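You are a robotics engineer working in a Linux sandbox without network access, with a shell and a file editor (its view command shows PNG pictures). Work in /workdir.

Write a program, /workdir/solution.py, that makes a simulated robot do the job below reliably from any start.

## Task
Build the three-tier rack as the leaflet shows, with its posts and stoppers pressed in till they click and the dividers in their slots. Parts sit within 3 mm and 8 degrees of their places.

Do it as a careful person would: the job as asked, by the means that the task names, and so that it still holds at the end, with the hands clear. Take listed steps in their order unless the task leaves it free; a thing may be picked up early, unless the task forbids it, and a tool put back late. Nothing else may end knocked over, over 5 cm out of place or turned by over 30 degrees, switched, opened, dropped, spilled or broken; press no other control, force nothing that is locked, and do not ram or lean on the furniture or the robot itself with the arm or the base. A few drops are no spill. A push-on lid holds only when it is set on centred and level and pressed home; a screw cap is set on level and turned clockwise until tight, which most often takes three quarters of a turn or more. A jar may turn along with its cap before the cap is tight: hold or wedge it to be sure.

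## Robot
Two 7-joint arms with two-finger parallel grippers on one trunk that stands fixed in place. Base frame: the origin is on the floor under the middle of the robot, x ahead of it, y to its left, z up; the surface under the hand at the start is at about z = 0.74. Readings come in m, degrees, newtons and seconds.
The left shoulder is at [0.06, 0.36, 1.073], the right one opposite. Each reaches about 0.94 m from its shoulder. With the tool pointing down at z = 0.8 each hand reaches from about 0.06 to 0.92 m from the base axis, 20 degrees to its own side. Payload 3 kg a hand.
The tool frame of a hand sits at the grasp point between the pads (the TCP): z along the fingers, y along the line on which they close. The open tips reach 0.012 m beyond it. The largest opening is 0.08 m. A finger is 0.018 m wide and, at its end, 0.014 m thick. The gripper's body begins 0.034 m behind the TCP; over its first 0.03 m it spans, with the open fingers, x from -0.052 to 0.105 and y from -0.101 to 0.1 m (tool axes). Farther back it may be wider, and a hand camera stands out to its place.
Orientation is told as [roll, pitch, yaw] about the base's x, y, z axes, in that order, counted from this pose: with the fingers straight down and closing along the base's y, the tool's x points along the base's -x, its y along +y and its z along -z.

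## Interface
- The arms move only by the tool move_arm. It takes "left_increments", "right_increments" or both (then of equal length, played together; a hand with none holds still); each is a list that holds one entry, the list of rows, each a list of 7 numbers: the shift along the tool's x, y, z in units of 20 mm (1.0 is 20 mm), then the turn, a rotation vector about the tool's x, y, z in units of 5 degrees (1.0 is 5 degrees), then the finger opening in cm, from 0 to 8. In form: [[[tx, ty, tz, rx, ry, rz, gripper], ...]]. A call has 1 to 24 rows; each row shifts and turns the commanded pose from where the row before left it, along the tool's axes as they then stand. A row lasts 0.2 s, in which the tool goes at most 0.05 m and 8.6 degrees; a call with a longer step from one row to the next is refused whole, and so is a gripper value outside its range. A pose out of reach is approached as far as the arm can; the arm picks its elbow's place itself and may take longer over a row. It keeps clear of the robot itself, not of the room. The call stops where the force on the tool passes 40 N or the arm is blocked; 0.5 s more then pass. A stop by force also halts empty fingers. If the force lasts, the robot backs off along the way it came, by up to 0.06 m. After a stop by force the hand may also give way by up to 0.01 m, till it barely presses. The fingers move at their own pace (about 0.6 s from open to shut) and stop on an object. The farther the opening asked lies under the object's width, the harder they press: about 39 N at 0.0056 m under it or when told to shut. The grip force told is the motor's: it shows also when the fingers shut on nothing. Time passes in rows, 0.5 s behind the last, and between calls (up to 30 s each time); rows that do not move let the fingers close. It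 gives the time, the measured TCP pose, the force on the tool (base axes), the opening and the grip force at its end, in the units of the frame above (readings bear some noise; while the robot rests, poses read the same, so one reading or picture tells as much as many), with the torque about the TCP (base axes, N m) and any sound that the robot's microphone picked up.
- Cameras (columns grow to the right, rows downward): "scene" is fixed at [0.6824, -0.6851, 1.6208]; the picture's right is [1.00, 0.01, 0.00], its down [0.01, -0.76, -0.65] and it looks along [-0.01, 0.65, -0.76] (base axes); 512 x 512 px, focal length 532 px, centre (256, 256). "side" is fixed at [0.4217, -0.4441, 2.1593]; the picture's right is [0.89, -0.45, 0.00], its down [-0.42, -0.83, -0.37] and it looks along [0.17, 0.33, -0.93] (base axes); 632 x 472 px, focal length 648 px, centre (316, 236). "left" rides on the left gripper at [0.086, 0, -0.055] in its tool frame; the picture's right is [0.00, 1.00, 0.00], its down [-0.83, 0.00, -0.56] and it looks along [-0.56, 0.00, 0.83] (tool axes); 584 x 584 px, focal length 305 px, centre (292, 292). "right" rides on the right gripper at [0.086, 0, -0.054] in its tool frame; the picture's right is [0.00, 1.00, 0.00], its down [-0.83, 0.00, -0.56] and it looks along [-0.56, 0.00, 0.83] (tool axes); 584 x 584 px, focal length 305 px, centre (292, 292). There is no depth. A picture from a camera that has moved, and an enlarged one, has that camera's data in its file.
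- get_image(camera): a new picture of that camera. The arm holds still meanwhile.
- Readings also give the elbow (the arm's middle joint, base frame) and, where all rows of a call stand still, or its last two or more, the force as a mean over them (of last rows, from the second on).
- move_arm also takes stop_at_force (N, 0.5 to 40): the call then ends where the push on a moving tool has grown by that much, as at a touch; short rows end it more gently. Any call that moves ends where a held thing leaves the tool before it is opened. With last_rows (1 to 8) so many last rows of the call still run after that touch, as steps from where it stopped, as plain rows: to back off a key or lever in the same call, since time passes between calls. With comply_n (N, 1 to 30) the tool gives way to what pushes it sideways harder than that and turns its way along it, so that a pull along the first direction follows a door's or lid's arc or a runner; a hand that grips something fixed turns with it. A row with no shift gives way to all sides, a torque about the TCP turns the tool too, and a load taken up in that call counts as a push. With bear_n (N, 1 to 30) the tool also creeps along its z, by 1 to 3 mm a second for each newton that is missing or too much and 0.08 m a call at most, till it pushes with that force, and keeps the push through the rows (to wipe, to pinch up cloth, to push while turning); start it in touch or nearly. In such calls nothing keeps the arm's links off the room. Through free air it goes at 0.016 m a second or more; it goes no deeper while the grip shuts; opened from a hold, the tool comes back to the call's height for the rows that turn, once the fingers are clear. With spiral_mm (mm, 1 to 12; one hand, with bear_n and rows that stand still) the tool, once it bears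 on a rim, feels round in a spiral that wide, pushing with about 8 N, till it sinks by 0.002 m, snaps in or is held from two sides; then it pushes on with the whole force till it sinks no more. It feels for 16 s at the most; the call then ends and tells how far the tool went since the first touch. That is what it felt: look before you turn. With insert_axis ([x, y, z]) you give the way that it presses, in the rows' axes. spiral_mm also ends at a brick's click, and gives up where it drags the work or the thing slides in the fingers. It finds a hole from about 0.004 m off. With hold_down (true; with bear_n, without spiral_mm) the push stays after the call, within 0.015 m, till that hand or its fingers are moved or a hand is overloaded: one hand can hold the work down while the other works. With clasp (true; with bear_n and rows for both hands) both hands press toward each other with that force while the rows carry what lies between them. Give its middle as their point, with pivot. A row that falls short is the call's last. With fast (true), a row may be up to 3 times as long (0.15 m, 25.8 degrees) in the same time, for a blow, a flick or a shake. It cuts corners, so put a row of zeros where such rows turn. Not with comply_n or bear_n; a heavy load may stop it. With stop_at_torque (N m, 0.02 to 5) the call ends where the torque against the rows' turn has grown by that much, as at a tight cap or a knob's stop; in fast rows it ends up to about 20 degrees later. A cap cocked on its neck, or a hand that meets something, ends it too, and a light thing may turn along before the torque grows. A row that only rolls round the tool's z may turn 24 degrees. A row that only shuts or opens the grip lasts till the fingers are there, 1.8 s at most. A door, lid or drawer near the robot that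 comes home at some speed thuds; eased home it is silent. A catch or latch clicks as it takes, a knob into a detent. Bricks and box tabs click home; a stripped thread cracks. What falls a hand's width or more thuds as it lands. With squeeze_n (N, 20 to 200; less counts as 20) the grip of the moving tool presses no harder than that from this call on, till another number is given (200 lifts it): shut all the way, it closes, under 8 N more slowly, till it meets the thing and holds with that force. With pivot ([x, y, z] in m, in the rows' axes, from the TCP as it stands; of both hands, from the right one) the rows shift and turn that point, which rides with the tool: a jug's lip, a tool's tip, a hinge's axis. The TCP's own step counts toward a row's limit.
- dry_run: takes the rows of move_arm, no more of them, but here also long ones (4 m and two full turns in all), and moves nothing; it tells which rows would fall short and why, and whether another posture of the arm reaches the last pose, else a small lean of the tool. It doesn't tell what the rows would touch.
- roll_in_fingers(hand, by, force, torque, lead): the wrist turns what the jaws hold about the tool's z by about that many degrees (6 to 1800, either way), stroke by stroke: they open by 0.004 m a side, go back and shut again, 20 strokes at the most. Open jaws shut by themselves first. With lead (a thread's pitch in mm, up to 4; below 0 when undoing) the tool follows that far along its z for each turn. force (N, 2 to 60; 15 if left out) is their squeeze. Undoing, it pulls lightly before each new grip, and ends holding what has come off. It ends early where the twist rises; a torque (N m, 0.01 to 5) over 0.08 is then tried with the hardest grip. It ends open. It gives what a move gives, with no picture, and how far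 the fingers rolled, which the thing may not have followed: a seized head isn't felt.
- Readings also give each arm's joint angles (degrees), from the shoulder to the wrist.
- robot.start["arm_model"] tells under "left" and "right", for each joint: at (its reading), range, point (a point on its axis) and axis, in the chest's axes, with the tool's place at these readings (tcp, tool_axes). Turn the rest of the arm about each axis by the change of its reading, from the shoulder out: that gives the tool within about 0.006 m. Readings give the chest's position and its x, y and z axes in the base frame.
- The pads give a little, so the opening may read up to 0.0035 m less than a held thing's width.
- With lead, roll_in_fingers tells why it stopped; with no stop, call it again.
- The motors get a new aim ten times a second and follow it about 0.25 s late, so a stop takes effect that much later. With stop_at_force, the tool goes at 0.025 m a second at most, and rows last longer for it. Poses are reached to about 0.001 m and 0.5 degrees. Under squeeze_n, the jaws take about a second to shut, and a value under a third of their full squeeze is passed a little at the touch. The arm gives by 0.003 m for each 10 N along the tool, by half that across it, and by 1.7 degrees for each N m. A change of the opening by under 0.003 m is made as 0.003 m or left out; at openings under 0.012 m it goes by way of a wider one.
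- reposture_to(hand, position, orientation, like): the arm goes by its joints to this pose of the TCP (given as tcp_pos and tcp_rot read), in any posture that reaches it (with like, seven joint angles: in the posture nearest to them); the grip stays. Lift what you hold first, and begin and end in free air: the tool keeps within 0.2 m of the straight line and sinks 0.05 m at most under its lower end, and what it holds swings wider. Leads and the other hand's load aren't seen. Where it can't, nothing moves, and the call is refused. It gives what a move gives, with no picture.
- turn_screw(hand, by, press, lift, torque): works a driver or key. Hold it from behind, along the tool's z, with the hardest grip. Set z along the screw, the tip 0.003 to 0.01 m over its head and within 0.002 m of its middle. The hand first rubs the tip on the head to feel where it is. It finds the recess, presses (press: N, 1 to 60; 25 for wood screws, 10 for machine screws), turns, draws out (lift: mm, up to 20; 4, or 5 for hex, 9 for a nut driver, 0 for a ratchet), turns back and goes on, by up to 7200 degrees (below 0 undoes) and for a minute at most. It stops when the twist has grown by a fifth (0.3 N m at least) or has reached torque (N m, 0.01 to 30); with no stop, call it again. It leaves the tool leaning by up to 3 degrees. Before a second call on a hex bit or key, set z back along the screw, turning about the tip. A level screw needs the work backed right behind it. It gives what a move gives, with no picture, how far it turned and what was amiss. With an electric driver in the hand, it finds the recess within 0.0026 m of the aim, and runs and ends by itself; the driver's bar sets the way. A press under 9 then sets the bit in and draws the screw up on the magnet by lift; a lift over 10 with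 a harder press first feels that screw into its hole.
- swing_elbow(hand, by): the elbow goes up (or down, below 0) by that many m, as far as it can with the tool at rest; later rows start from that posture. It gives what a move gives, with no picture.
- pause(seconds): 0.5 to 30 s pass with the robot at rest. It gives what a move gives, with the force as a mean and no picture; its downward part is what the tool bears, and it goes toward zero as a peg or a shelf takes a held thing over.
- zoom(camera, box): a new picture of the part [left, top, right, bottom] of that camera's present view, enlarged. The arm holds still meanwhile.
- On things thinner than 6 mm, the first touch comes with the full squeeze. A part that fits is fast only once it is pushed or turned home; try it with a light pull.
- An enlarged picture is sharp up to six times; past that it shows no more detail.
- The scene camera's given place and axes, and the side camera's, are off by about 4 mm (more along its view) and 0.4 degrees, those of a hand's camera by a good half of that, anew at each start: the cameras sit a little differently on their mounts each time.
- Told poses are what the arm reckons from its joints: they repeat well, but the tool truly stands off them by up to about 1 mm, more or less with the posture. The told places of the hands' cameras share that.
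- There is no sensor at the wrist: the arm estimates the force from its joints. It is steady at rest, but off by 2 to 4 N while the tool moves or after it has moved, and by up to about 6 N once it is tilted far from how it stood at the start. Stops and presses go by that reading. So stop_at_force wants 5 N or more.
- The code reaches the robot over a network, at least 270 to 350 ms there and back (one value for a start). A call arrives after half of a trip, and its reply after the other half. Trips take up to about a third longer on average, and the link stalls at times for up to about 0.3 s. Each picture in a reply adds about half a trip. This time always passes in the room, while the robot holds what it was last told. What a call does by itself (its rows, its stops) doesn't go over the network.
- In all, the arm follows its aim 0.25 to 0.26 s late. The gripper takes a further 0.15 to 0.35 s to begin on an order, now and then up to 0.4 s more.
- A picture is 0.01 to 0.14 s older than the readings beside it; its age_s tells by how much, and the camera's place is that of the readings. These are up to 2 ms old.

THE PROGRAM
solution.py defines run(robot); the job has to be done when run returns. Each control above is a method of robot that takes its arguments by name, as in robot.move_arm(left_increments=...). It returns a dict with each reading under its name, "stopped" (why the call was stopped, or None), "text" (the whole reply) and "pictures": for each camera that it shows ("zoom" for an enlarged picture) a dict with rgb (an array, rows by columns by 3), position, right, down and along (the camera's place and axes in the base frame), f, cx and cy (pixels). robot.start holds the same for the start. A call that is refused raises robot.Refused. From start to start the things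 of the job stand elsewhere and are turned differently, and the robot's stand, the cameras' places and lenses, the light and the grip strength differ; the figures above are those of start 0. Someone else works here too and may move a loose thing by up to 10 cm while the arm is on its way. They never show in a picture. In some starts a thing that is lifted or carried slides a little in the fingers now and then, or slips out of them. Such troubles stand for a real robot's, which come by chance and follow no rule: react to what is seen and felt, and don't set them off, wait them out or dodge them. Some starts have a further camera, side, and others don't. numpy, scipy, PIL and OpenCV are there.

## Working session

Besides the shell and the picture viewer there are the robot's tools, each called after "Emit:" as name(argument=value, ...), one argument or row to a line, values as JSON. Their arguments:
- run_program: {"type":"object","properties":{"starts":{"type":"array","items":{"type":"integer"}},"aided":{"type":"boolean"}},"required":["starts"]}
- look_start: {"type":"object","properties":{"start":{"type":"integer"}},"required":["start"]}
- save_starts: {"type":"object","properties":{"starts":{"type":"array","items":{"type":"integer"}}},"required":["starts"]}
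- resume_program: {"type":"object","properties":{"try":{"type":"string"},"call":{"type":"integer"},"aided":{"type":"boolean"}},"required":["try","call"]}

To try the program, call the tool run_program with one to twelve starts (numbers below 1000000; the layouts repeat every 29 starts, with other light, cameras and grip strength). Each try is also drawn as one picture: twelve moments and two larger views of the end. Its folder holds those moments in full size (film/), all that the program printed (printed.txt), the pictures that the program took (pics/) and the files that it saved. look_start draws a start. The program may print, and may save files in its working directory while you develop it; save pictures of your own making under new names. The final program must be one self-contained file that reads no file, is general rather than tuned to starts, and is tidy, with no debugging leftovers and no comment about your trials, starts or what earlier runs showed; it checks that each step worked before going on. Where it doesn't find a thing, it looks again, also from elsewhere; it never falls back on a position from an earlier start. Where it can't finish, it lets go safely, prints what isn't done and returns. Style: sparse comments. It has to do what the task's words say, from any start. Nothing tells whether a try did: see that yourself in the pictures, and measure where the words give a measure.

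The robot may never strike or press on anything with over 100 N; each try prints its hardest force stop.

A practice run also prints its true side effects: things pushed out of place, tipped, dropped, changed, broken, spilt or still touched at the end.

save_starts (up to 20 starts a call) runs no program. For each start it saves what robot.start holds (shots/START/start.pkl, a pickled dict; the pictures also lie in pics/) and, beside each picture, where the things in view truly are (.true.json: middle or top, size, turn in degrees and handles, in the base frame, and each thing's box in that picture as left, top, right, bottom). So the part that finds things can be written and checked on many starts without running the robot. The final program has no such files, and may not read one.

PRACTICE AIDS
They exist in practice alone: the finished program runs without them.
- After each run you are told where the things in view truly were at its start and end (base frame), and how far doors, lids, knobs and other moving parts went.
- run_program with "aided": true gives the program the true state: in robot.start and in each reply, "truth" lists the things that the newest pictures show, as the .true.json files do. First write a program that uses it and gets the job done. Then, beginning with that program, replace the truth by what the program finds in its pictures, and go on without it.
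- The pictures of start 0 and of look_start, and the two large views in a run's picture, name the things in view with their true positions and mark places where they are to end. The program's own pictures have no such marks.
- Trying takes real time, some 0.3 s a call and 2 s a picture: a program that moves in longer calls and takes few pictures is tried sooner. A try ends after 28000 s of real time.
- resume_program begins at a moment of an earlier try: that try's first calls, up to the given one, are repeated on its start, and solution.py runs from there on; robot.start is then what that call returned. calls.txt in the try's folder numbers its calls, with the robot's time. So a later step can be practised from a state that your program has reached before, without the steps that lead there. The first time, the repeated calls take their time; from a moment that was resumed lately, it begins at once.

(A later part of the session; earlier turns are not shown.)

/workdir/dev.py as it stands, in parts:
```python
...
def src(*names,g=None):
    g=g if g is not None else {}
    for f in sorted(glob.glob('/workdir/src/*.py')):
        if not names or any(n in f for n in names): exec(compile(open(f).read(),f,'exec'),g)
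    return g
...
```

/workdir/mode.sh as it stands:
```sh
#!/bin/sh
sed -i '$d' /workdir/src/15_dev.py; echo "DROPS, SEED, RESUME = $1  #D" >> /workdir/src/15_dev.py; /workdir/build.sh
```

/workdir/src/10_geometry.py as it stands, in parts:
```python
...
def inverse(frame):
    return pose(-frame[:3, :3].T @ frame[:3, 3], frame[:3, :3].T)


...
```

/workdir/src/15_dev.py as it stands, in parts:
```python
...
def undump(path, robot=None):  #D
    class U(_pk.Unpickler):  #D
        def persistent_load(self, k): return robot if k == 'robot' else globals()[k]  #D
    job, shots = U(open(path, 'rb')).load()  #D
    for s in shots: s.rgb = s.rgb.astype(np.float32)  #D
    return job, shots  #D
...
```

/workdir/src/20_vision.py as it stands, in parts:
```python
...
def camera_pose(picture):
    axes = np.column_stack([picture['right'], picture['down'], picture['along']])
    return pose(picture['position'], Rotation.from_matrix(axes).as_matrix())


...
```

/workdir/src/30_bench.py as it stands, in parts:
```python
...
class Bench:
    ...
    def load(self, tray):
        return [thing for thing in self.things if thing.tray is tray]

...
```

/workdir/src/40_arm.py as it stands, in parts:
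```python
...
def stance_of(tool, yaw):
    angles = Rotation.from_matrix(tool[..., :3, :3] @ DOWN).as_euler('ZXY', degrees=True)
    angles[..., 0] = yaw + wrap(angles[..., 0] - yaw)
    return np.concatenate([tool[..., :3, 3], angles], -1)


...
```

View /tmp/track.jpg

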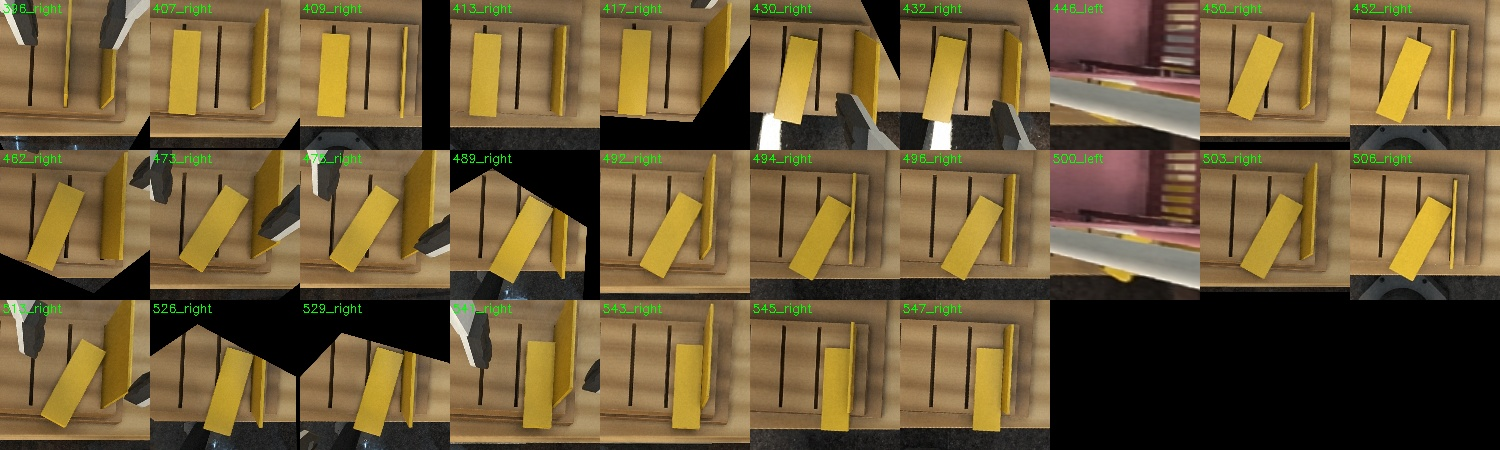

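```bash
cd /workdir && ./mode.sh "{}, 0, ''" && cat src/15_dev.py | cut -c1-220 && sed -n 95,260p src/50_planning.py
```

```text
2484 solution.py
import time as _time  #D
_LOG = {'file': None, 'pic': 0}  #D
np.set_printoptions(precision=4, suppress=True, linewidth=200)  #D
def note(*words):  #D
    if _LOG['file'] is None: _LOG['file'] = open('log.txt', 'w')  #D
    print(*words, file=_LOG['file'], flush=True)  #D
def mm(v): return np.round(np.asarray(v) * 1000, 1).tolist()  #D
def st(s): return '(' + ' '.join(f'{v:.4f}' for v in s[:3]) + ' ' + ' '.join(f'{v:.1f}' for v in s[3:]) + ')'  #D
def note_reply(arm, reply, target, options):  #D
    heard = [l for l in reply['text'].split('\n') if not l.startswith(('left', 'right', 't:', 'chest', 'stopped'))]  #D
    m = stance_of(arm.tool, target[3])  #D
    note(f"      t{reply['t']:.0f} {arm.side[0]}", st(m), 'err', mm(m[:3] - target[:3]), np.round(m[3:] - target[3:], 1).tolist(), 'F', arm.force.tolist(), 'w', arm.width, 'q', np.rint(arm.joints).astype(int).tolist(), o
def note_picture(name, shots, things, scene, faint=False):  #D
    from PIL import Image  #D
    ims = []  #D
    for sh in shots:  #D
        im = np.clip(sh.rgb, 0, 255).astype(np.uint8).copy()  #D
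        for t in things:  #D
            px = sh.outline(t, scene, faint and t.colour == 'white')[1]; off = sh.edges(t, scene, 2 * MM, faint)[2]  #D
            for q, o in zip(px, off): cv2.circle(im, tuple(int(round((v - .5) * 8)) for v in q), 7, (0, 255, 0) if np.isfinite(o) else (255, 0, 0), -1, cv2.LINE_AA, 3)  #D
        ims.append(cv2.resize(im, (584, 584)))  #D
    _LOG['pic'] += 1  #D
    Image.fromarray(np.hstack(ims)).save(f"v{_LOG['pic']:03d}_{name}.jpg", quality=88)  #D
    note(f"   picture v{_LOG['pic']:03d}_{name}")  #D
def twist(T): return mm(T[:3, 3]) + np.round(Rotation.from_matrix(T[:3, :3]).as_rotvec(degrees=True), 1).tolist()  #D
def note_bench(b):  #D
    note('bench', {k: len(b.loose(k)) for k in ('tray', 'post', 'divider', 'stopper')}, 'kit', b.kit.pose[:2, 3], 'leaflet', b.leaflet and b.leaflet.pose[:2, 3], 'doubts', len(b.doubts))  #D
    for t in b.loose('tray') + b.loose('stopper'): note('   ', t, t.middle, 'lean', round(lean(t.pose)), 'head', round(heading(t.pose[:3, 0] if t.kind == 'tray' else -t.pose[:3, 2]), 1))  #D
import pickle as _pk, os as _os, glob as _glob  #D
def dump(name, job, shots=()):  #D
    class P(_pk.Pickler):  #D
        def persistent_id(self, o):  #D
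            if o is job.left.robot: return 'robot'  #D
            if isinstance(o, type) or callable(o) and hasattr(o, '__code__'):  #D
                if getattr(o, '__module__', 0) == dump.__module__ and globals().get(o.__name__) is o: return o.__name__  #D
    slim = []  #D
    for s in shots:  #D
        c = Shot.__new__(Shot); c.__dict__.update(s.__dict__); c.maps = {}; c.rgb = np.clip(s.rgb + .5, 0, 255).astype(np.uint8); slim.append(c)  #D
    with open(name + '.pkl', 'wb') as f: P(f).dump((job, slim))  #D
def undump(path, robot=None):  #D
    class U(_pk.Unpickler):  #D
        def persistent_load(self, k): return robot if k == 'robot' else globals()[k]  #D
    job, shots = U(open(path, 'rb')).load()  #D
    for s in shots: s.rgb = s.rgb.astype(np.float32)  #D
    return job, shots  #D
def resumed(robot):  #D
    if robot.start['t'] < 1: return None  #D
    path = min(_glob.glob(RESUME + '/job*.pkl') + _glob.glob(RESUME + '/trouble*.pkl'), key=lambda p: abs(int(p[-8:-4]) - robot.start['t']))  #D
    note('resumed', path, robot.start['t'])  #D
    job = undump(path, robot)[0]  #D
    for arm in job.arms: arm.read(robot.start)  #D
    if 'trouble' in path: job.recover(False)  #D
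    return job  #D
_SP = {'rng': None, 'hold': None, 'left': None, 'count': 0}  #D
def spoil(arm, rows, options):  #D
    if not DROPS or not arm.held or options or arm.other.opening == 0: return  #D
    if _SP['rng'] is None: _SP['rng'] = np.random.default_rng(int(abs(arm.robot.start['right_tcp_pos'][0]) * 1e4) + SEED)  #D
    if _SP['hold'] is not arm.origin:  #D
        _SP['hold'] = arm.origin; r = _SP['rng']  #D
        _SP['left'] = int(r.integers(4, 24)) if r.random() < DROPS.get(arm.held.kind, 0) and _SP['count'] < DROPS['most'] else None  #D
    if _SP['left'] is not None:  #D
        k = _SP['left']; _SP['left'] -= len(rows)  #D
        if k < len(rows):  #D
            _SP['left'] = None; _SP['count'] += 1; note('SPOIL', arm.held); tail = len(rows) - k  #D
            rows[k + 1:] = [r for r in rows[k + 1:k + 4]] + [[0.0] * 7 for _ in range(4)]  #D
            for r in rows[k:k + 4]: r[6] = min(arm.width * 100 + 1.2, 8)  #D
            del rows[24 * (k // 24 + 1):]  #D
DROPS, SEED, RESUME = {}, 0, ''  #D
            path[:, 2] = np.minimum(np.maximum.accumulate(need), np.maximum.accumulate(need[::-1])[::-1])
        return [np.array([start, path[0]]), path, np.array([path[-1], goal])]


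def sweep(legs, step):
    """Rows' stances along the legs of a route, which keep its corners."""
    pieces = [paced(leg, step)[1:] for leg in legs if np.abs(leg[-1] - leg[0]).max() > 1e-5]
    return np.vstack([legs[0][:1], *pieces, legs[-1][-1:]])


def backed(stance, distance):
    """A stance drawn back along the fingers."""
    return stance - np.pad(distance * frames(stance)[0, :3, 2], (0, 3))


def pinches(frame, points, opening, pitches=PITCHES):
    """Grips that close along a frame's y at these points of it (mm, with a cost), either way round."""
    for (*point, cost), turn, pitch in itertools.product(points, (0, 180), pitches):
        yield stance_of(frame @ frames([*np.multiply(point, MM), turn, 0, pitch])[0], 0.0), opening, cost


def overhang(pitch):
    """How far the fingers reach below the grasp point."""
    return 0.012 * np.cos(pitch * DEG) + 0.009 * abs(np.sin(pitch * DEG))


def fan(thing, points, yaws, opening):
    """Grips on a round part at these points and yaws at every pitch, with the fingertips above its underside."""
    for ((x, y, z), cost), yaw, pitch in itertools.product(points, yaws, PITCHES):
        rise = 0 if thing.upright else max(overhang(pitch) + 1.6 * MM - RADIUS[thing.kind], 0)
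        yield np.array([x, y, z + rise, yaw, 0, pitch]), opening, cost


def grips(thing):
    """Ways to take hold of a thing that leave it as it lies: the stance, the opening and a cost."""
    if thing.kind == 'tray':
        for turn, wall, cost in ((0, 61.5, 0), (180, 61.5, 0), (90, 91.5, 0.4), (270, 91.5, 0.4)):
            for opening in (0.022,) if lean(thing.pose) < 5 else (0.03, 0.04, 0.05):
                point = (0, wall, 30, cost + 20 * (opening - 0.022))
                yield from pinches(thing.pose @ flat(0, 0, 0, turn), [point], opening)
    elif thing.kind == 'divider':
        yield from pinches(thing.pose, [(x, 0, 32, abs(x) / 40) for x in range(-30, 31, 15)], 0.02)
    else:
        heights = {('post', True): ((69, 0), (74, 0.3)), ('post', False): ((62, 0), (50, 0.3), (72, 0.4), (40, 1)),
                   ('stopper', True): ((28, 0), (31, 0.5)),
                   ('stopper', False): ((24, 0), (27, 0.15), (29, 0.4), (31, 0.8))}[thing.kind, thing.upright]
        bearing = heading(thing.pose[:3, 2])
        yield from fan(thing, [(apply(thing.pose, UP * height * MM), cost) for height, cost in heights],
                       range(0, 360, 15) if thing.upright else (bearing, bearing + 180), 2 * RADIUS[thing.kind] + 0.014)


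def seizes(thing):
    """Grips on a part that only have to get it off its place. A stopper may turn between the pads."""
    if thing.upright or thing.kind == 'tray':
        yield from grips(thing)
    elif thing.kind == 'divider':
        face = thing.pose @ pose(0.02 * UP, spin([-np.sign(thing.pose[2, 1]) * 90 * DEG, 0, 0]))
        for (opening, cost), pitch in itertools.product(((0.05, 0), (0.046, 1)), PITCHES[:7]):
            points = [(side * x, 0, overhang(pitch) / MM - 2, cost + abs(x - 40) / 20 + abs(pitch) / 12)
                      for side in (-1, 1) for x in (30, 40, 50)]
            yield from pinches(face, points, opening, [pitch])
    else:
        middle, bearing = thing.middle, heading(thing.pose[:3, 2])
        offsets = np.linspace(-0.005, 0.005, 5) if thing.kind == 'stopper' else np.linspace(-0.04, 0.04, 9)
        for turn in range(0, 360, 15 if thing.kind == 'stopper' else 180):
            frame = flat(*middle, bearing + turn)
            slope = (frame[:3, 0] @ thing.pose[:3, 2]) * thing.pose[2, 2]
            across = apply(inverse(frame) @ thing.pose, CLOUDS[thing.kind])[:, 1]
            awkward = np.interp(abs(wrap(turn, 180)), (0, 15, 30, 45, 60, 75, 90), (0, 0.9, 2.2, 5, 5.5, 3.5, 0.5))
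            awkward *= 1 + 3 * max(thing.pose[2, 2], 0)
            # Taken end to end, a stopper springs out unless its peg is well on the pad.
            astray = np.abs(offsets - apply(inverse(frame), thing.pose[:3, 3])[0]) * (abs(wrap(turn, 180)) > 50)
            costs = awkward + 0.6 * np.abs(offsets) / offsets[-1] + 5 * ramp(astray, 0.007, 0.011)
            for play, extra in ((0.011, 0), (0.005, 0.5)):
                points = [(apply(frame, (x, (across.min() + across.max()) / 2, slope * x)), cost + extra)
                          for x, cost in zip(offsets, costs)]
                yield from fan(thing, points, [bearing + turn], np.ptp(across) + play)


def presses(thing):
    """Ways to rest the shut fingers on a part that lies: the stances and their costs."""
    cloud, long = apply(thing.pose, CLOUDS[thing.kind]), thing.pose[:3, 0 if thing.kind == 'divider' else 2]
    turns = np.array([(0, 0, 0, yaw, 0, pitch) for yaw in range(0, 360, 15) for pitch in PITCHES], float)
    edges = np.column_stack([-0.009 * np.sign(turns[:, 5]), np.tile((0, 0.012), (len(turns), 1))])
    turns[:, :3] = -(frames(turns)[:, :3, :3] @ edges[..., None])[..., 0]
    stances, costs = [], []
    alongs = (0, -0.006, 0.006) if thing.kind == 'stopper' else (0, -0.02, 0.02, -0.035, 0.035)
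    for along, aside in itertools.product(alongs, (0, -0.004, 0.004)):
        point = thing.middle + along * long + aside * unit(np.cross(UP, long))
        point[2] = cloud[np.linalg.norm(cloud[:, :2] - point[:2], axis=1) < 0.01, 2].max()
        stances.append(turns + np.pad(point, (0, 3)))
        costs.append(np.full(len(turns), 30 * abs(along) + 200 * abs(aside)))
    return np.vstack(stances), np.concatenate(costs)


def dragged(arm, thing, shift, room):
    """The cost and the stance of the best press with which an arm can drag a part this far."""
    stances, costs = presses(thing)
    stances, shift = arm.unwound(stances), np.pad(shift, (0, 3))
    costs = costs + np.maximum(arm.strain(stances, 0.05), arm.strain(stances + shift, 0.05))
    best = np.inf, None
    for k in room.sift(arm, stances, np.zeros(len(costs)), costs, MM):
        if costs[k] >= best[0]:
            break
        path = paced([stances[k], stances[k] + shift], 0.015)
        rise, cost = np.max([room.crowding(stance, 0.0) for stance in path], axis=0)
        if rise < MM and costs[k] + cost < best[0] and room.clears(arm, path).all():
            best = costs[k] + cost, stances[k]
    return best


def towed(arm, posts, shift, before, after):
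    """The cost and the stance of the best grip from the side on one of these posts, to slide the rack this far."""
    stances = arm.unwound(np.array([(*post.middle, yaw, 0, pitch) for post in posts
                                    for yaw in range(0, 360, 10) for pitch in (65, 75, 85)]))
    shift = np.pad(shift, (0, 3))
    costs = np.maximum(arm.strain(stances, 0.1), arm.strain(stances + shift, 0.1))
    for k in np.argsort(costs)[:np.isfinite(costs).sum()]:
        ends = np.array([stances[k], backed(stances[k], 0.06)])
        if all(room.sunk(room.snug, carried(way, BODY)).max() < -6 * MM and room.clears(arm, way).all()
               and np.isfinite(arm.strain(way)).all() for room, way in ((before, ends), (after, ends + shift))):
            return costs[k], stances[k]
    return np.inf, None


def squared(thing, yaw):
    """The pose that a round part takes when the pads turn it square to them."""
    if thing.upright:
        return thing.pose @ flat(0, 0, 0, yaw - heading(thing.pose[:3, 0]))
    bearing = heading(-thing.pose[:3, 2])
    return lying(thing.kind, thing.middle, bearing + wrap(yaw - bearing, 180), lean(thing.pose)).pose


def alike(kind, goal, cost=0.0):
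    """Goals that look the same as this one."""
    return [(goal @ flat(0, 0, 0, turn), cost) for turn in (range(0, 360, 15) if kind in RADIUS else (0, 180))]


def setting(arm, hold, opening, goals, room, yaw, limit=np.inf, slack=0.0):
    """The cost, stance and goal of the best way to set down what is held like this."""
    targets, costs = (np.array(values) for values in zip(*goals))
    stances = arm.unwound(stance_of(targets @ inverse(hold), 0.0))
    costs = costs + arm.strain(stances, 0.06) + np.abs(stances[:, 3] - yaw) / 300
    best = limit, None, None
    for k in room.sift(arm, stances, np.full(len(goals), opening), np.where(costs < limit, costs, np.inf), slack):
        if costs[k] >= best[0]:
            break
        rise, cost = room.crowding(stances[k], opening)
        if rise <= slack and costs[k] + cost + 1000 * rise < best[0]:
            best = costs[k] + cost + 1000 * rise, stances[k], targets[k]
    return best


@dataclass
class Plan:
    cost: float
    arm: Arm
    thing: Thing
    ways: object
    pick: np.ndarray
    opening: float
    goals: list


def planned(arm, thing, ways, goals, before, after, near=None, limit=np.inf, extra=0.0):
    """The best of these ways for an arm to take a thing in one room, and to set it at one of the goals in another."""
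```

Emit:
run_program(
  starts=[230,236,237],
)

```text
start 230: the program ran to its end; ended at 1305 s after 593 calls; force stops 0; side effects: none; picture: runs/047_start230/film.png
truly, at the start (base frame, m): lavender rack tray middle [0.821, 0.002, 0.769], turned -18.0 degrees; pink rack tray middle [0.842, 0.272, 0.769], turned -93.0 degrees; teal rack tray middle [0.824, -0.258, 0.769], turned -93.0 degrees; yellow divider middle [0.665, -0.175, 0.769], turned -93.0 degrees; yellow divider middle [0.663, -0.227, 0.769], turned -93.0 degrees; yellow divider middle [0.66, -0.279, 0.769], turned -93.0 degrees; yellow divider middle [0.658, -0.331, 0.769], turned -93.0 degrees; white rack post middle [0.653, 0.371, 0.796], turned 177.0 degrees; white rack post middle [0.651, 0.319, 0.796], turned 177.0 degrees; white rack post middle [0.648, 0.267, 0.796], turned 177.0 degrees; white rack post middle [0.646, 0.215, 0.796], turned 177.0 degrees; white rack post middle [0.708, 0.368, 0.796], turned 177.0 degrees; white rack post middle [0.706, 0.316, 0.796], turned 177.0 degrees; white rack post middle [0.703, 0.264, 0.796], turned 177.0 degrees; white rack post middle [0.701, 0.212, 0.796], turned 177.0 degrees; white corner stopper middle [0.607, -0.094, 0.76], turned 97.0 degrees
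truly, at the end (base frame, m): lavender rack tray middle [0.754, 0.009, 0.769], turned -93.0 degrees; pink rack tray middle [0.754, 0.01, 0.874], turned -93.0 degrees; teal rack tray middle [0.754, 0.011, 0.979], turned -93.0 degrees; yellow divider middle [0.752, -0.022, 0.773], turned -93.0 degrees; yellow divider middle [0.755, 0.04, 0.773], turned 87.0 degrees; yellow divider middle [0.753, -0.02, 0.983], turned -93.0 degrees; yellow divider middle [0.756, 0.042, 0.983], turned 87.0 degrees; white rack post middle [0.68, -0.086, 0.821], turned 173.0 degrees; white rack post middle [0.69, 0.112, 0.821], turned 174.0 degrees; white rack post middle [0.828, 0.105, 0.926], turned -157.0 degrees; white rack post middle [0.818, -0.093, 0.821], turned 175.0 degrees; white rack post middle [0.828, 0.104, 0.821], turned 175.0 degrees; white rack post middle [0.818, -0.093, 0.926], turned -81.0 degrees; white rack post middle [0.68, -0.085, 0.926], turned 174.0 degrees; white rack post middle [0.691, 0.112, 0.926], turned 174.0 degrees; white corner stopper middle [0.691, 0.113, 1.002], turned 108.0 degrees
Trying again, as the white post has slid down to its pin.
Trying again, as the yellow divider slipped out.
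The rack is built.

start 236: the program ran to its end; ended at 1204 s after 556 calls; force stops 0; side effects: none; picture: runs/047_start236/film.png
truly, at the start (base frame, m): lavender rack tray middle [0.734, -0.05, 0.769], turned -89.0 degrees; pink rack tray middle [0.77, 0.215, 0.769], turned -89.0 degrees; teal rack tray middle [0.853, -0.37, 0.769], turned -5.0 degrees; yellow divider middle [0.618, -0.241, 0.769], turned -89.0 degrees; yellow divider middle [0.619, -0.293, 0.769], turned -89.0 degrees; yellow divider middle [0.619, -0.345, 0.769], turned -89.0 degrees; yellow divider middle [0.62, -0.397, 0.769], turned -89.0 degrees; white rack post middle [0.576, 0.303, 0.796], turned -179.0 degrees; white rack post middle [0.577, 0.251, 0.796], turned -179.0 degrees; white rack post middle [0.577, 0.199, 0.796], turned -179.0 degrees; white rack post middle [0.578, 0.147, 0.796], turned -179.0 degrees; white rack post middle [0.631, 0.304, 0.796], turned -179.0 degrees; white rack post middle [0.632, 0.252, 0.796], turned -179.0 degrees; white rack post middle [0.632, 0.2, 0.796], turned -179.0 degrees; white rack post middle [0.633, 0.148, 0.796], turned -179.0 degrees; white corner stopper middle [0.63, -0.196, 0.76], turned -64.0 degrees
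truly, at the end (base frame, m): lavender rack tray middle [0.737, -0.05, 0.769], turned -89.0 degrees; pink rack tray middle [0.737, -0.05, 0.874], turned -89.0 degrees; teal rack tray middle [0.737, -0.05, 0.979], turned 91.0 degrees; yellow divider middle [0.737, -0.081, 0.773], turned -89.0 degrees; yellow divider middle [0.736, -0.018, 0.773], turned -89.0 degrees; yellow divider middle [0.738, -0.08, 0.983], turned -88.0 degrees; yellow divider middle [0.737, -0.019, 0.983], turned -89.0 degrees; white rack post middle [0.669, -0.15, 0.821], turned -149.0 degrees; white rack post middle [0.666, 0.048, 0.821], turned -178.0 degrees; white rack post middle [0.666, 0.048, 0.926], turned 180.0 degrees; white rack post middle [0.807, -0.147, 0.821], turned 106.0 degrees; white rack post middle [0.804, 0.051, 0.821], turned -166.0 degrees; white rack post middle [0.804, 0.05, 0.926], turned -150.0 degrees; white rack post middle [0.67, -0.15, 0.926], turned 179.0 degrees; white rack post middle [0.808, -0.148, 0.926], turned 168.0 degrees; white corner stopper middle [0.666, 0.048, 1.002], turned 139.0 degrees
The rack is built.

start 237: the program ran to its end; ended at 1254 s after 584 calls; force stops 0; side effects: none; picture: runs/047_start237/film.png
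truly, at the start (base frame, m): lavender rack tray middle [0.735, -0.071, 0.769], turned -90.0 degrees; pink rack tray middle [0.775, 0.193, 0.769], turned -90.0 degrees; teal rack tray middle [0.779, -0.337, 0.769], turned -90.0 degrees; yellow divider middle [0.616, -0.261, 0.769], turned -90.0 degrees; yellow divider middle [0.616, -0.313, 0.769], turned -90.0 degrees; yellow divider middle [0.616, -0.365, 0.769], turned -90.0 degrees; yellow divider middle [0.615, -0.417, 0.769], turned -90.0 degrees; white rack post middle [0.582, 0.284, 0.796], turned 180.0 degrees; white rack post middle [0.582, 0.232, 0.796], turned 180.0 degrees; white rack post middle [0.582, 0.18, 0.796], turned 180.0 degrees; white rack post middle [0.582, 0.128, 0.796], turned 180.0 degrees; white rack post middle [0.637, 0.284, 0.796], turned 180.0 degrees; white rack post middle [0.637, 0.232, 0.796], turned 180.0 degrees; white rack post middle [0.637, 0.18, 0.796], turned 180.0 degrees; white rack post middle [0.637, 0.128, 0.796], turned 180.0 degrees; white corner stopper middle [0.618, -0.026, 0.76], turned 73.0 degrees
truly, at the end (base frame, m): lavender rack tray middle [0.743, -0.076, 0.769], turned -91.0 degrees; pink rack tray middle [0.743, -0.077, 0.874], turned -91.0 degrees; teal rack tray middle [0.744, -0.077, 0.979], turned -91.0 degrees; yellow divider middle [0.742, -0.107, 0.773], turned -91.0 degrees; yellow divider middle [0.743, -0.045, 0.773], turned -91.0 degrees; yellow divider middle [0.743, -0.107, 0.983], turned -91.0 degrees; yellow divider middle [0.744, -0.045, 0.983], turned -91.0 degrees; white rack post middle [0.672, -0.173, 0.821], turned -152.0 degrees; white rack post middle [0.676, 0.024, 0.821], turned 178.0 degrees; white rack post middle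 [0.672, -0.174, 0.926], turned -165.0 degrees; white rack post middle [0.81, -0.177, 0.821], turned 179.0 degrees; white rack post middle [0.814, 0.021, 0.821], turned -156.0 degrees; white rack post middle [0.815, 0.021, 0.926], turned -77.0 degrees; white rack post middle [0.677, 0.024, 0.926], turned 178.0 degrees; white rack post middle [0.81, -0.177, 0.926], turned 164.0 degrees; white corner stopper middle [0.673, -0.174, 1.002], turned -178.0 degrees
Trying again, as the white stopper slipped out.
The rack is built.
```

```bash
cd /workdir && sed -n 396,445p runs/046_start230/calls.txt | tr '\n' ';'; echo; ls runs/047_start230/*.pkl | grep -v insp | tr '\n' ' '; grep -n 'STEP\|TROUBLE' runs/047_start230/log.txt | tail -16; grep -n -A45 'TROUBLE the yellow divider slipped' runs/047_start230/log.txt | cut -c1-230
```

```text
396 840.4 s move_arm;397 842.2 s reposture_to;398 842.6 s get_image;399 848.6 s move_arm;400 850.1 s move_arm;401 852.0 s reposture_to;402 852.4 s get_image;403 856.8 s move_arm;404 857.2 s get_image;405 861.8 s move_arm;406 862.2 s get_image;407 866.8 s move_arm;408 868.3 s reposture_to;409 868.7 s get_image;410 876.4 s move_arm;411 878.0 s reposture_to;412 879.6 s move_arm;413 880.0 s get_image;414 882.0 s move_arm;415 883.4 s move_arm;416 884.5 s move_arm;417 886.8 s move_arm;418 888.5 s move_arm;419 889.9 s move_arm;420 891.0 s move_arm;421 892.6 s move_arm;422 894.1 s move_arm;423 896.9 s move_arm;424 897.3 s get_image;425 899.1 s move_arm;426 899.5 s get_image;427 901.1 s move_arm;428 902.4 s move_arm;429 903.5 s move_arm;430 905.8 s move_arm;431 908.0 s move_arm;432 909.7 s move_arm;433 911.3 s move_arm;434 912.7 s move_arm;435 919.0 s move_arm;436 920.5 s move_arm;437 922.2 s reposture_to;438 923.6 s reposture_to;439 924.0 s get_image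;440 930.1 s move_arm;441 931.8 s reposture_to;442 932.1 s get_image;443 936.6 s move_arm;444 936.9 s get_image;445 941.1 s move_arm;
runs/047_start230/job0062.pkl runs/047_start230/job0227.pkl runs/047_start230/job0278.pkl runs/047_start230/job0370.pkl runs/047_start230/job0424.pkl runs/047_start230/job0469.pkl runs/047_start230/job0503.pkl runs/047_start230/job0544.pkl runs/047_start230/job0637.pkl runs/047_start230/job0690.pkl runs/047_start230/job0733.pkl runs/047_start230/job0767.pkl runs/047_start230/job0804.pkl runs/047_start230/job0839.pkl runs/047_start230/job0976.pkl runs/047_start230/job1035.pkl runs/047_start230/job1093.pkl runs/047_start230/job1189.pkl runs/047_start230/search000_1.pkl runs/047_start230/search042_1.pkl runs/047_start230/trouble0658.pkl runs/047_start230/trouble0861.pkl 314:STEP tray lavender [0.7526 0.0088 0.8544]
363:STEP post pink [ 0.8162 -0.0936  0.8805]
398:STEP post pink [0.8263 0.1038 0.8804]
414:TROUBLE the white post has slid down to its pin 
416:STEP post pink [0.8263 0.1038 0.8804]
441:STEP post pink [ 0.6778 -0.0852  0.8806]
469:STEP post pink [0.69   0.1123 0.8805]
495:STEP tray pink [0.754  0.009  0.9595]
522:STEP divider teal [ 0.7528 -0.0227  0.9635]
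548:STEP divider teal [0.7559 0.0401 0.9635]
563:TROUBLE the yellow divider slipped out 
574:STEP divider teal [0.7559 0.0401 0.9635]
624:STEP stopper teal [ 0.8176 -0.0936  0.9855]
659:STEP stopper teal [ 0.8179 -0.0935  0.9855]
693:STEP stopper teal [ 0.8174 -0.0931  0.9855]
746:STEP stopper teal [ 0.8155 -0.0924  0.9855]
563:TROUBLE the yellow divider slipped out 
564-      t863 r (0.6667 -0.3008 0.8369 12.6 0.1 14.4) err [0.0, 0.0, 0.0] [0.1, -0.0, 0.0] F [0.0, 1.9, 1.3] w 0.02 q [4, 36, 2, 101, -4, 58, -4]   
565-      t864 r (0.6664 -0.3009 0.8767 12.6 0.1 14.4) err [-0.3, -0.1, -0.2] [0.1, -0.0, 0.0] F [0.7, 0.8, 0.2] w 0.02 q [4, 32, 2, 101, -3, 62, -5]   
566-search [ 0.6687 -0.3003] {'tray': 0, 'post': 0, 'divider': 1, 'stopper': 0}
567-      t867 r (0.6030 -0.3002 0.9461 -0.0 0.2 -14.9) err [-0.2, 0.2, 0.1] [-0.0, 0.2, 0.1] F [1.6, 1.4, -0.2] w 0.0796 q [5, 5, 1, 138, -4, 22, 10]   
568-      t872 r (0.6687 -0.3163 0.9569 89.9 -0.1 0.1) err [-0.1, -0.5, 0.3] [-0.1, -0.1, 0.1] F [0.6, 0.7, -0.3] w 0.0796 q [-5, 18, 10, 112, -4, 50, -83]   
569-      t876 r (0.6011 -0.2887 0.9447 170.0 0.2 20.2) err [-0.2, -0.3, -0.2] [0.0, 0.2, -0.0] F [0.0, 1.5, 0.4] w 0.0796 q [-9, 5, 16, 140, -24, 17, -142]   
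570-      t878 r (0.6011 -0.2888 0.9447 169.9 0.2 20.2) err [-0.1, -0.3, -0.1] [-0.1, 0.1, -0.0] F [0.8, 1.4, 0.7] w 0.0796 q [-1, 5, 7, 140, -22, 17, -144] elbow  
571-   stray divider 2355 [ 0.6531 -0.2993  0.7794] [120.0, 48.0, 48.0] 0.86 [ 0.6592 -0.2958  0.7636] lean 86
572-   picture v043_search
573-   found yellow divider [ 0.6592 -0.2958  0.7634] lean 90
574-STEP divider teal [0.7559 0.0401 0.9635]
575-pick yellow divider at [ 0.6592 -0.2958  0.7634] right cost 0.49 (0.6991 -0.2929 0.7743 4.1 0.0 0.0)
576-      t886 r (0.6914 -0.2926 0.8295 17.2 0.0 1.2) err [0.2, -0.1, 0.1] [-0.4, -0.0, 0.1] F [-0.4, 1.6, 0.7] w 0.0796 q [22, 36, -16, 107, 14, 41, -20]   
577-      t887 r (0.6995 -0.2931 0.8195 4.1 0.0 0.0) err [0.4, -0.2, 0.2] [-0.0, -0.0, -0.0] F [1.0, 0.7, 0.6] w 0.0796 q [23, 38, -18, 105, 17, 39, -9]   
578-      t889 r (0.6997 -0.2928 0.8195 4.2 -0.2 0.0) err [0.4, 0.2, 0.1] [0.1, -0.2, 0.0] F [-0.1, 1.2, 0.3] w 0.0796 q [6, 36, 0, 106, 0, 38, 2] elbow  
579-   confirm yellow divider 0.94 moved [-0.4, -0.0, -0.3] lean 90 turn -178.3
580-   picture v044_at_divider
581-   grip (0.6987 -0.2929 0.7743 4.2 -0.0 -0.0) 0.050 cost 0.60
582-      t891 r (0.6993 -0.2929 0.8164 4.2 -0.1 0.0) err [0.0, 0.1, 0.0] [0.1, -0.1, 0.0] F [0.4, 2.1, 1.2] w 0.0497 q [6, 37, 0, 106, 0, 38, 2]   
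583-      t893 r (0.6988 -0.2931 0.8163 4.2 -0.1 0.0) err [0.1, -0.2, -0.0] [0.0, -0.1, 0.0] F [0.3, 1.0, 1.6] w 0.0497 q [6, 37, 0, 106, 0, 38, 2]   
584-      t894 r (0.6985 -0.2932 0.8073 4.2 -0.1 0.0) err [-0.2, -0.3, -0.0] [0.0, -0.1, 0.0] F [1.1, 0.5, 0.5] w 0.0497 q [6, 38, 0, 106, 0, 37, 2]   
585-      t896 r (0.6986 -0.2931 0.7747 4.2 -0.1 0.0) err [-0.1, -0.2, 0.4] [0.0, -0.1, 0.0] F [0.2, 1.1, 1.6] w 0.0497 q [6, 42, 0, 104, 0, 34, 2] {'stop_at_force': 10}  
586-      t898 r (0.6986 -0.2931 0.7735 4.2 0.0 0.0) err [-0.1, -0.1, 2.1] [0.0, 0.0, 0.0] F [-1.6, 0.5, 5.1] w 0.0497 q [6, 42, 0, 104, 0, 34, 2] {'stop_at_force': 6}  
587-      t900 r (0.6996 -0.2927 0.7735 4.2 0.0 0.0) err [1.0, 0.3, 1.3] [0.0, 0.0, 0.0] F [-1.1, 0.7, 5.1] w 0.0387 q [6, 42, 0, 104, 0, 34, 2]   
588-      t901 r (0.6983 -0.2930 0.8011 4.2 0.0 0.0) err [-0.7, -0.1, -1.5] [0.0, 0.0, 0.0] F [0.8, 1.5, 0.0] w 0.0387 q [6, 38, 0, 106, 0, 36, 2]   
589-   handover 80 3.5 ('(0.5800 0.0000 1.1500 180.0 -45.0 0.0)', '(0.6209 0.0158 1.1511 -180.0 45.0 -22.0)', [12.0, 0.0, 29.7, -0.0, -158.0, -0.0])
590-      t908 r (0.6038 -0.0585 1.0806 144.6 -36.2 -0.1) err [0.1, 0.1, 0.2] [-0.2, -0.2, -0.1] F [0.0, 1.0, -0.2] w 0.0387 q [-4, 2, 33, 126, 37, 24, -147]   
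591-      t910 r (0.5799 -0.0008 1.1499 179.6 -45.3 -0.1) err [-0.1, -0.8, -0.1] [-0.4, -0.3, -0.1] F [-0.3, 0.8, -1.4] w 0.0387 q [-6, 3, 33, 112, 50, 53, -180]   
592-      t912 r (0.5802 -0.0006 1.1501 179.7 -45.3 0.0) err [0.2, -0.3, 0.1] [-0.2, -0.2, 0.0] F [0.7, 1.9, -1.4] w 0.0387 q [24, 3, 2, 112, 52, 54, -181] elbow  
593-      t918 l (0.6603 0.2269 1.2212 -137.8 34.6 -1.6) err [-1.2, -0.6, -0.1] [-0.6, 0.3, 0.4] F [-1.1, 0.5, -0.1] w 0.0501 q [17, -5, -9, 111, 29, 50, -145]   
594-      t921 l (0.6794 0.1207 1.2553 -180.0 44.8 -22.3) err [-1.4, -0.0, -0.7] [-0.0, -0.2, -0.3] F [-3.3, 1.4, -1.4] w 0.0501 q [9, 34, -4, 50, 50, 112, -172]   
595-      t924 l (0.6385 0.0480 1.1831 -179.9 44.9 -22.3) err [-1.1, -0.6, -0.8] [0.1, -0.1, -0.3] F [-2.0, 0.5, -1.3] w 0.0501 q [17, 24, -3, 77, 48, 95, -178]   
596-      t925 l (0.6394 0.0489 1.1834 -180.2 45.3 -21.9) err [-0.2, 0.3, -0.5] [-0.2, 0.3, 0.1] F [-2.3, -0.8, -0.4] w 0.0501 q [17, 24, -3, 77, 48, 95, -178]   
597-   pass 0.75 [1.1, -4.9, 0.5, -7.0, -0.4, 2.1]
598-   picture v045_pass
599-      t928 l (0.6310 0.0329 1.1716 -177.5 37.8 -24.1) err [-0.5, -0.2, -0.7] [0.2, 0.2, -0.0] F [-2.5, 0.7, -0.6] w 0.02 q [20, 24, -3, 76, 43, 94, -172]   
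600-      t931 l (0.6198 0.0164 1.1504 -177.5 37.8 -24.1) err [-0.2, 0.5, -0.2] [0.2, 0.2, -0.0] F [-1.6, 0.9, -1.3] w 0.02 q [21, 23, -2, 81, 43, 90, -172] {'stop_at_force': 10}  
601-      t932 l (0.6201 0.0162 1.1503 -177.3 38.6 -24.1) err [0.2, 0.2, -0.2] [0.3, 0.9, -0.0] F [-2.1, 2.5, -1.1] w 0.0042 q [21, 23, -2, 81, 44, 90, -173]   
602-      t934 r (0.5802 -0.0004 1.1500 179.9 -45.3 0.0) err [0.2, -0.1, 0.0] [0.0, -0.2, 0.0] F [-1.3, 1.8, -0.4] w 0.0558 q [24, 3, 3, 112, 51, 54, -181]   
603-      t936 r (0.5802 -0.1142 1.2634 179.9 -45.2 0.1) err [0.3, -0.4, 0.6] [0.0, -0.0, 0.2] F [0.8, 1.0, -0.4] w 0.0558 q [17, -6, -4, 106, 46, 73, -178]   
604-      t942 r (0.5951 -0.4667 1.1450 40.4 -10.3 -0.1) err [-0.4, 0.3, 0.5] [-0.2, -0.1, -0.1] F [0.2, 0.5, 0.8] w 0.0558 q [-21, -7, 11, 118, -6, 61, -48]   
605-      t945 r (0.6000 -0.5695 1.1108 0.1 0.0 0.0) err [0.0, 0.5, 0.8] [0.1, 0.0, 0.0] F [0.0, 0.9, 1.4] w 0.0558 q [-26, 4, 5, 108, 0, 68, -21]   
606-   aim (0.7558 0.0397 0.9954 -2.9 1.0 -21.8) 0.8
607-      t950 l (0.7173 0.0340 1.0788 -52.2 11.5 0.3) err [-0.5, 0.9, -0.3] [-0.4, 0.2, 0.4] F [0.2, 1.3, 0.7] w 0.004 q [47, 34, -26, 73, 4, 70, -27]   
608-      t954 l (0.7557 0.0404 1.0516 -3.2 1.5 -21.9) err [-0.1, 0.6, 0.2] [-0.3, 0.5, -0.2] F [-1.2, -0.8, -0.5] w 0.004 q [52, 34, -33, 85, 11, 46, 17]   
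```

```bash
cd /workdir && python3 - <<'EOF'
import cv2,numpy as np,json
ims=[cv2.imread(f'runs/046_start230/pics/{k}_right.png') for k in (417,430,432,462,473,475)]
cv2.imwrite('/tmp/m.jpg',np.vstack([np.hstack(ims[:3]),np.hstack(ims[3:])]))
from dev import *
G=src(); globals().update(G)
job,_=undump(sorted(__import__('glob').glob('runs/047_start230/job*.pkl'))[0])
for k in (417,430,432,462,473,475,489,513,526,529,541):
    c=json.load(open(f'runs/046_start230/pics/{k}_right.json'))
    print(k, st(stance_of(camera_pose(c)@inverse(job.right.mount),0.0)))
EOF
```

```text
417 (0.6912 -0.2328 0.8215 -3.7 -3.6 -0.3)
430 (0.6905 -0.2321 0.8213 176.6 3.7 0.0)
432 (0.6898 -0.2528 0.8218 168.2 3.4 0.3)
462 (0.6812 -0.2756 0.8217 -22.5 -3.5 -0.3)
473 (0.6074 -0.2444 0.8214 -22.3 -3.4 -0.2)
475 (0.6050 -0.2493 0.8216 -32.5 -3.3 -0.2)
489 (0.6052 -0.2485 0.8214 147.5 3.7 0.2)
513 (0.5965 -0.2653 0.8219 -28.4 -3.4 -0.0)
526 (0.5973 -0.2652 0.8212 151.5 3.6 0.1)
529 (0.5908 -0.2838 0.8217 163.8 3.7 0.1)
541 (0.5906 -0.2835 0.8216 -16.3 -3.5 -0.1)
```

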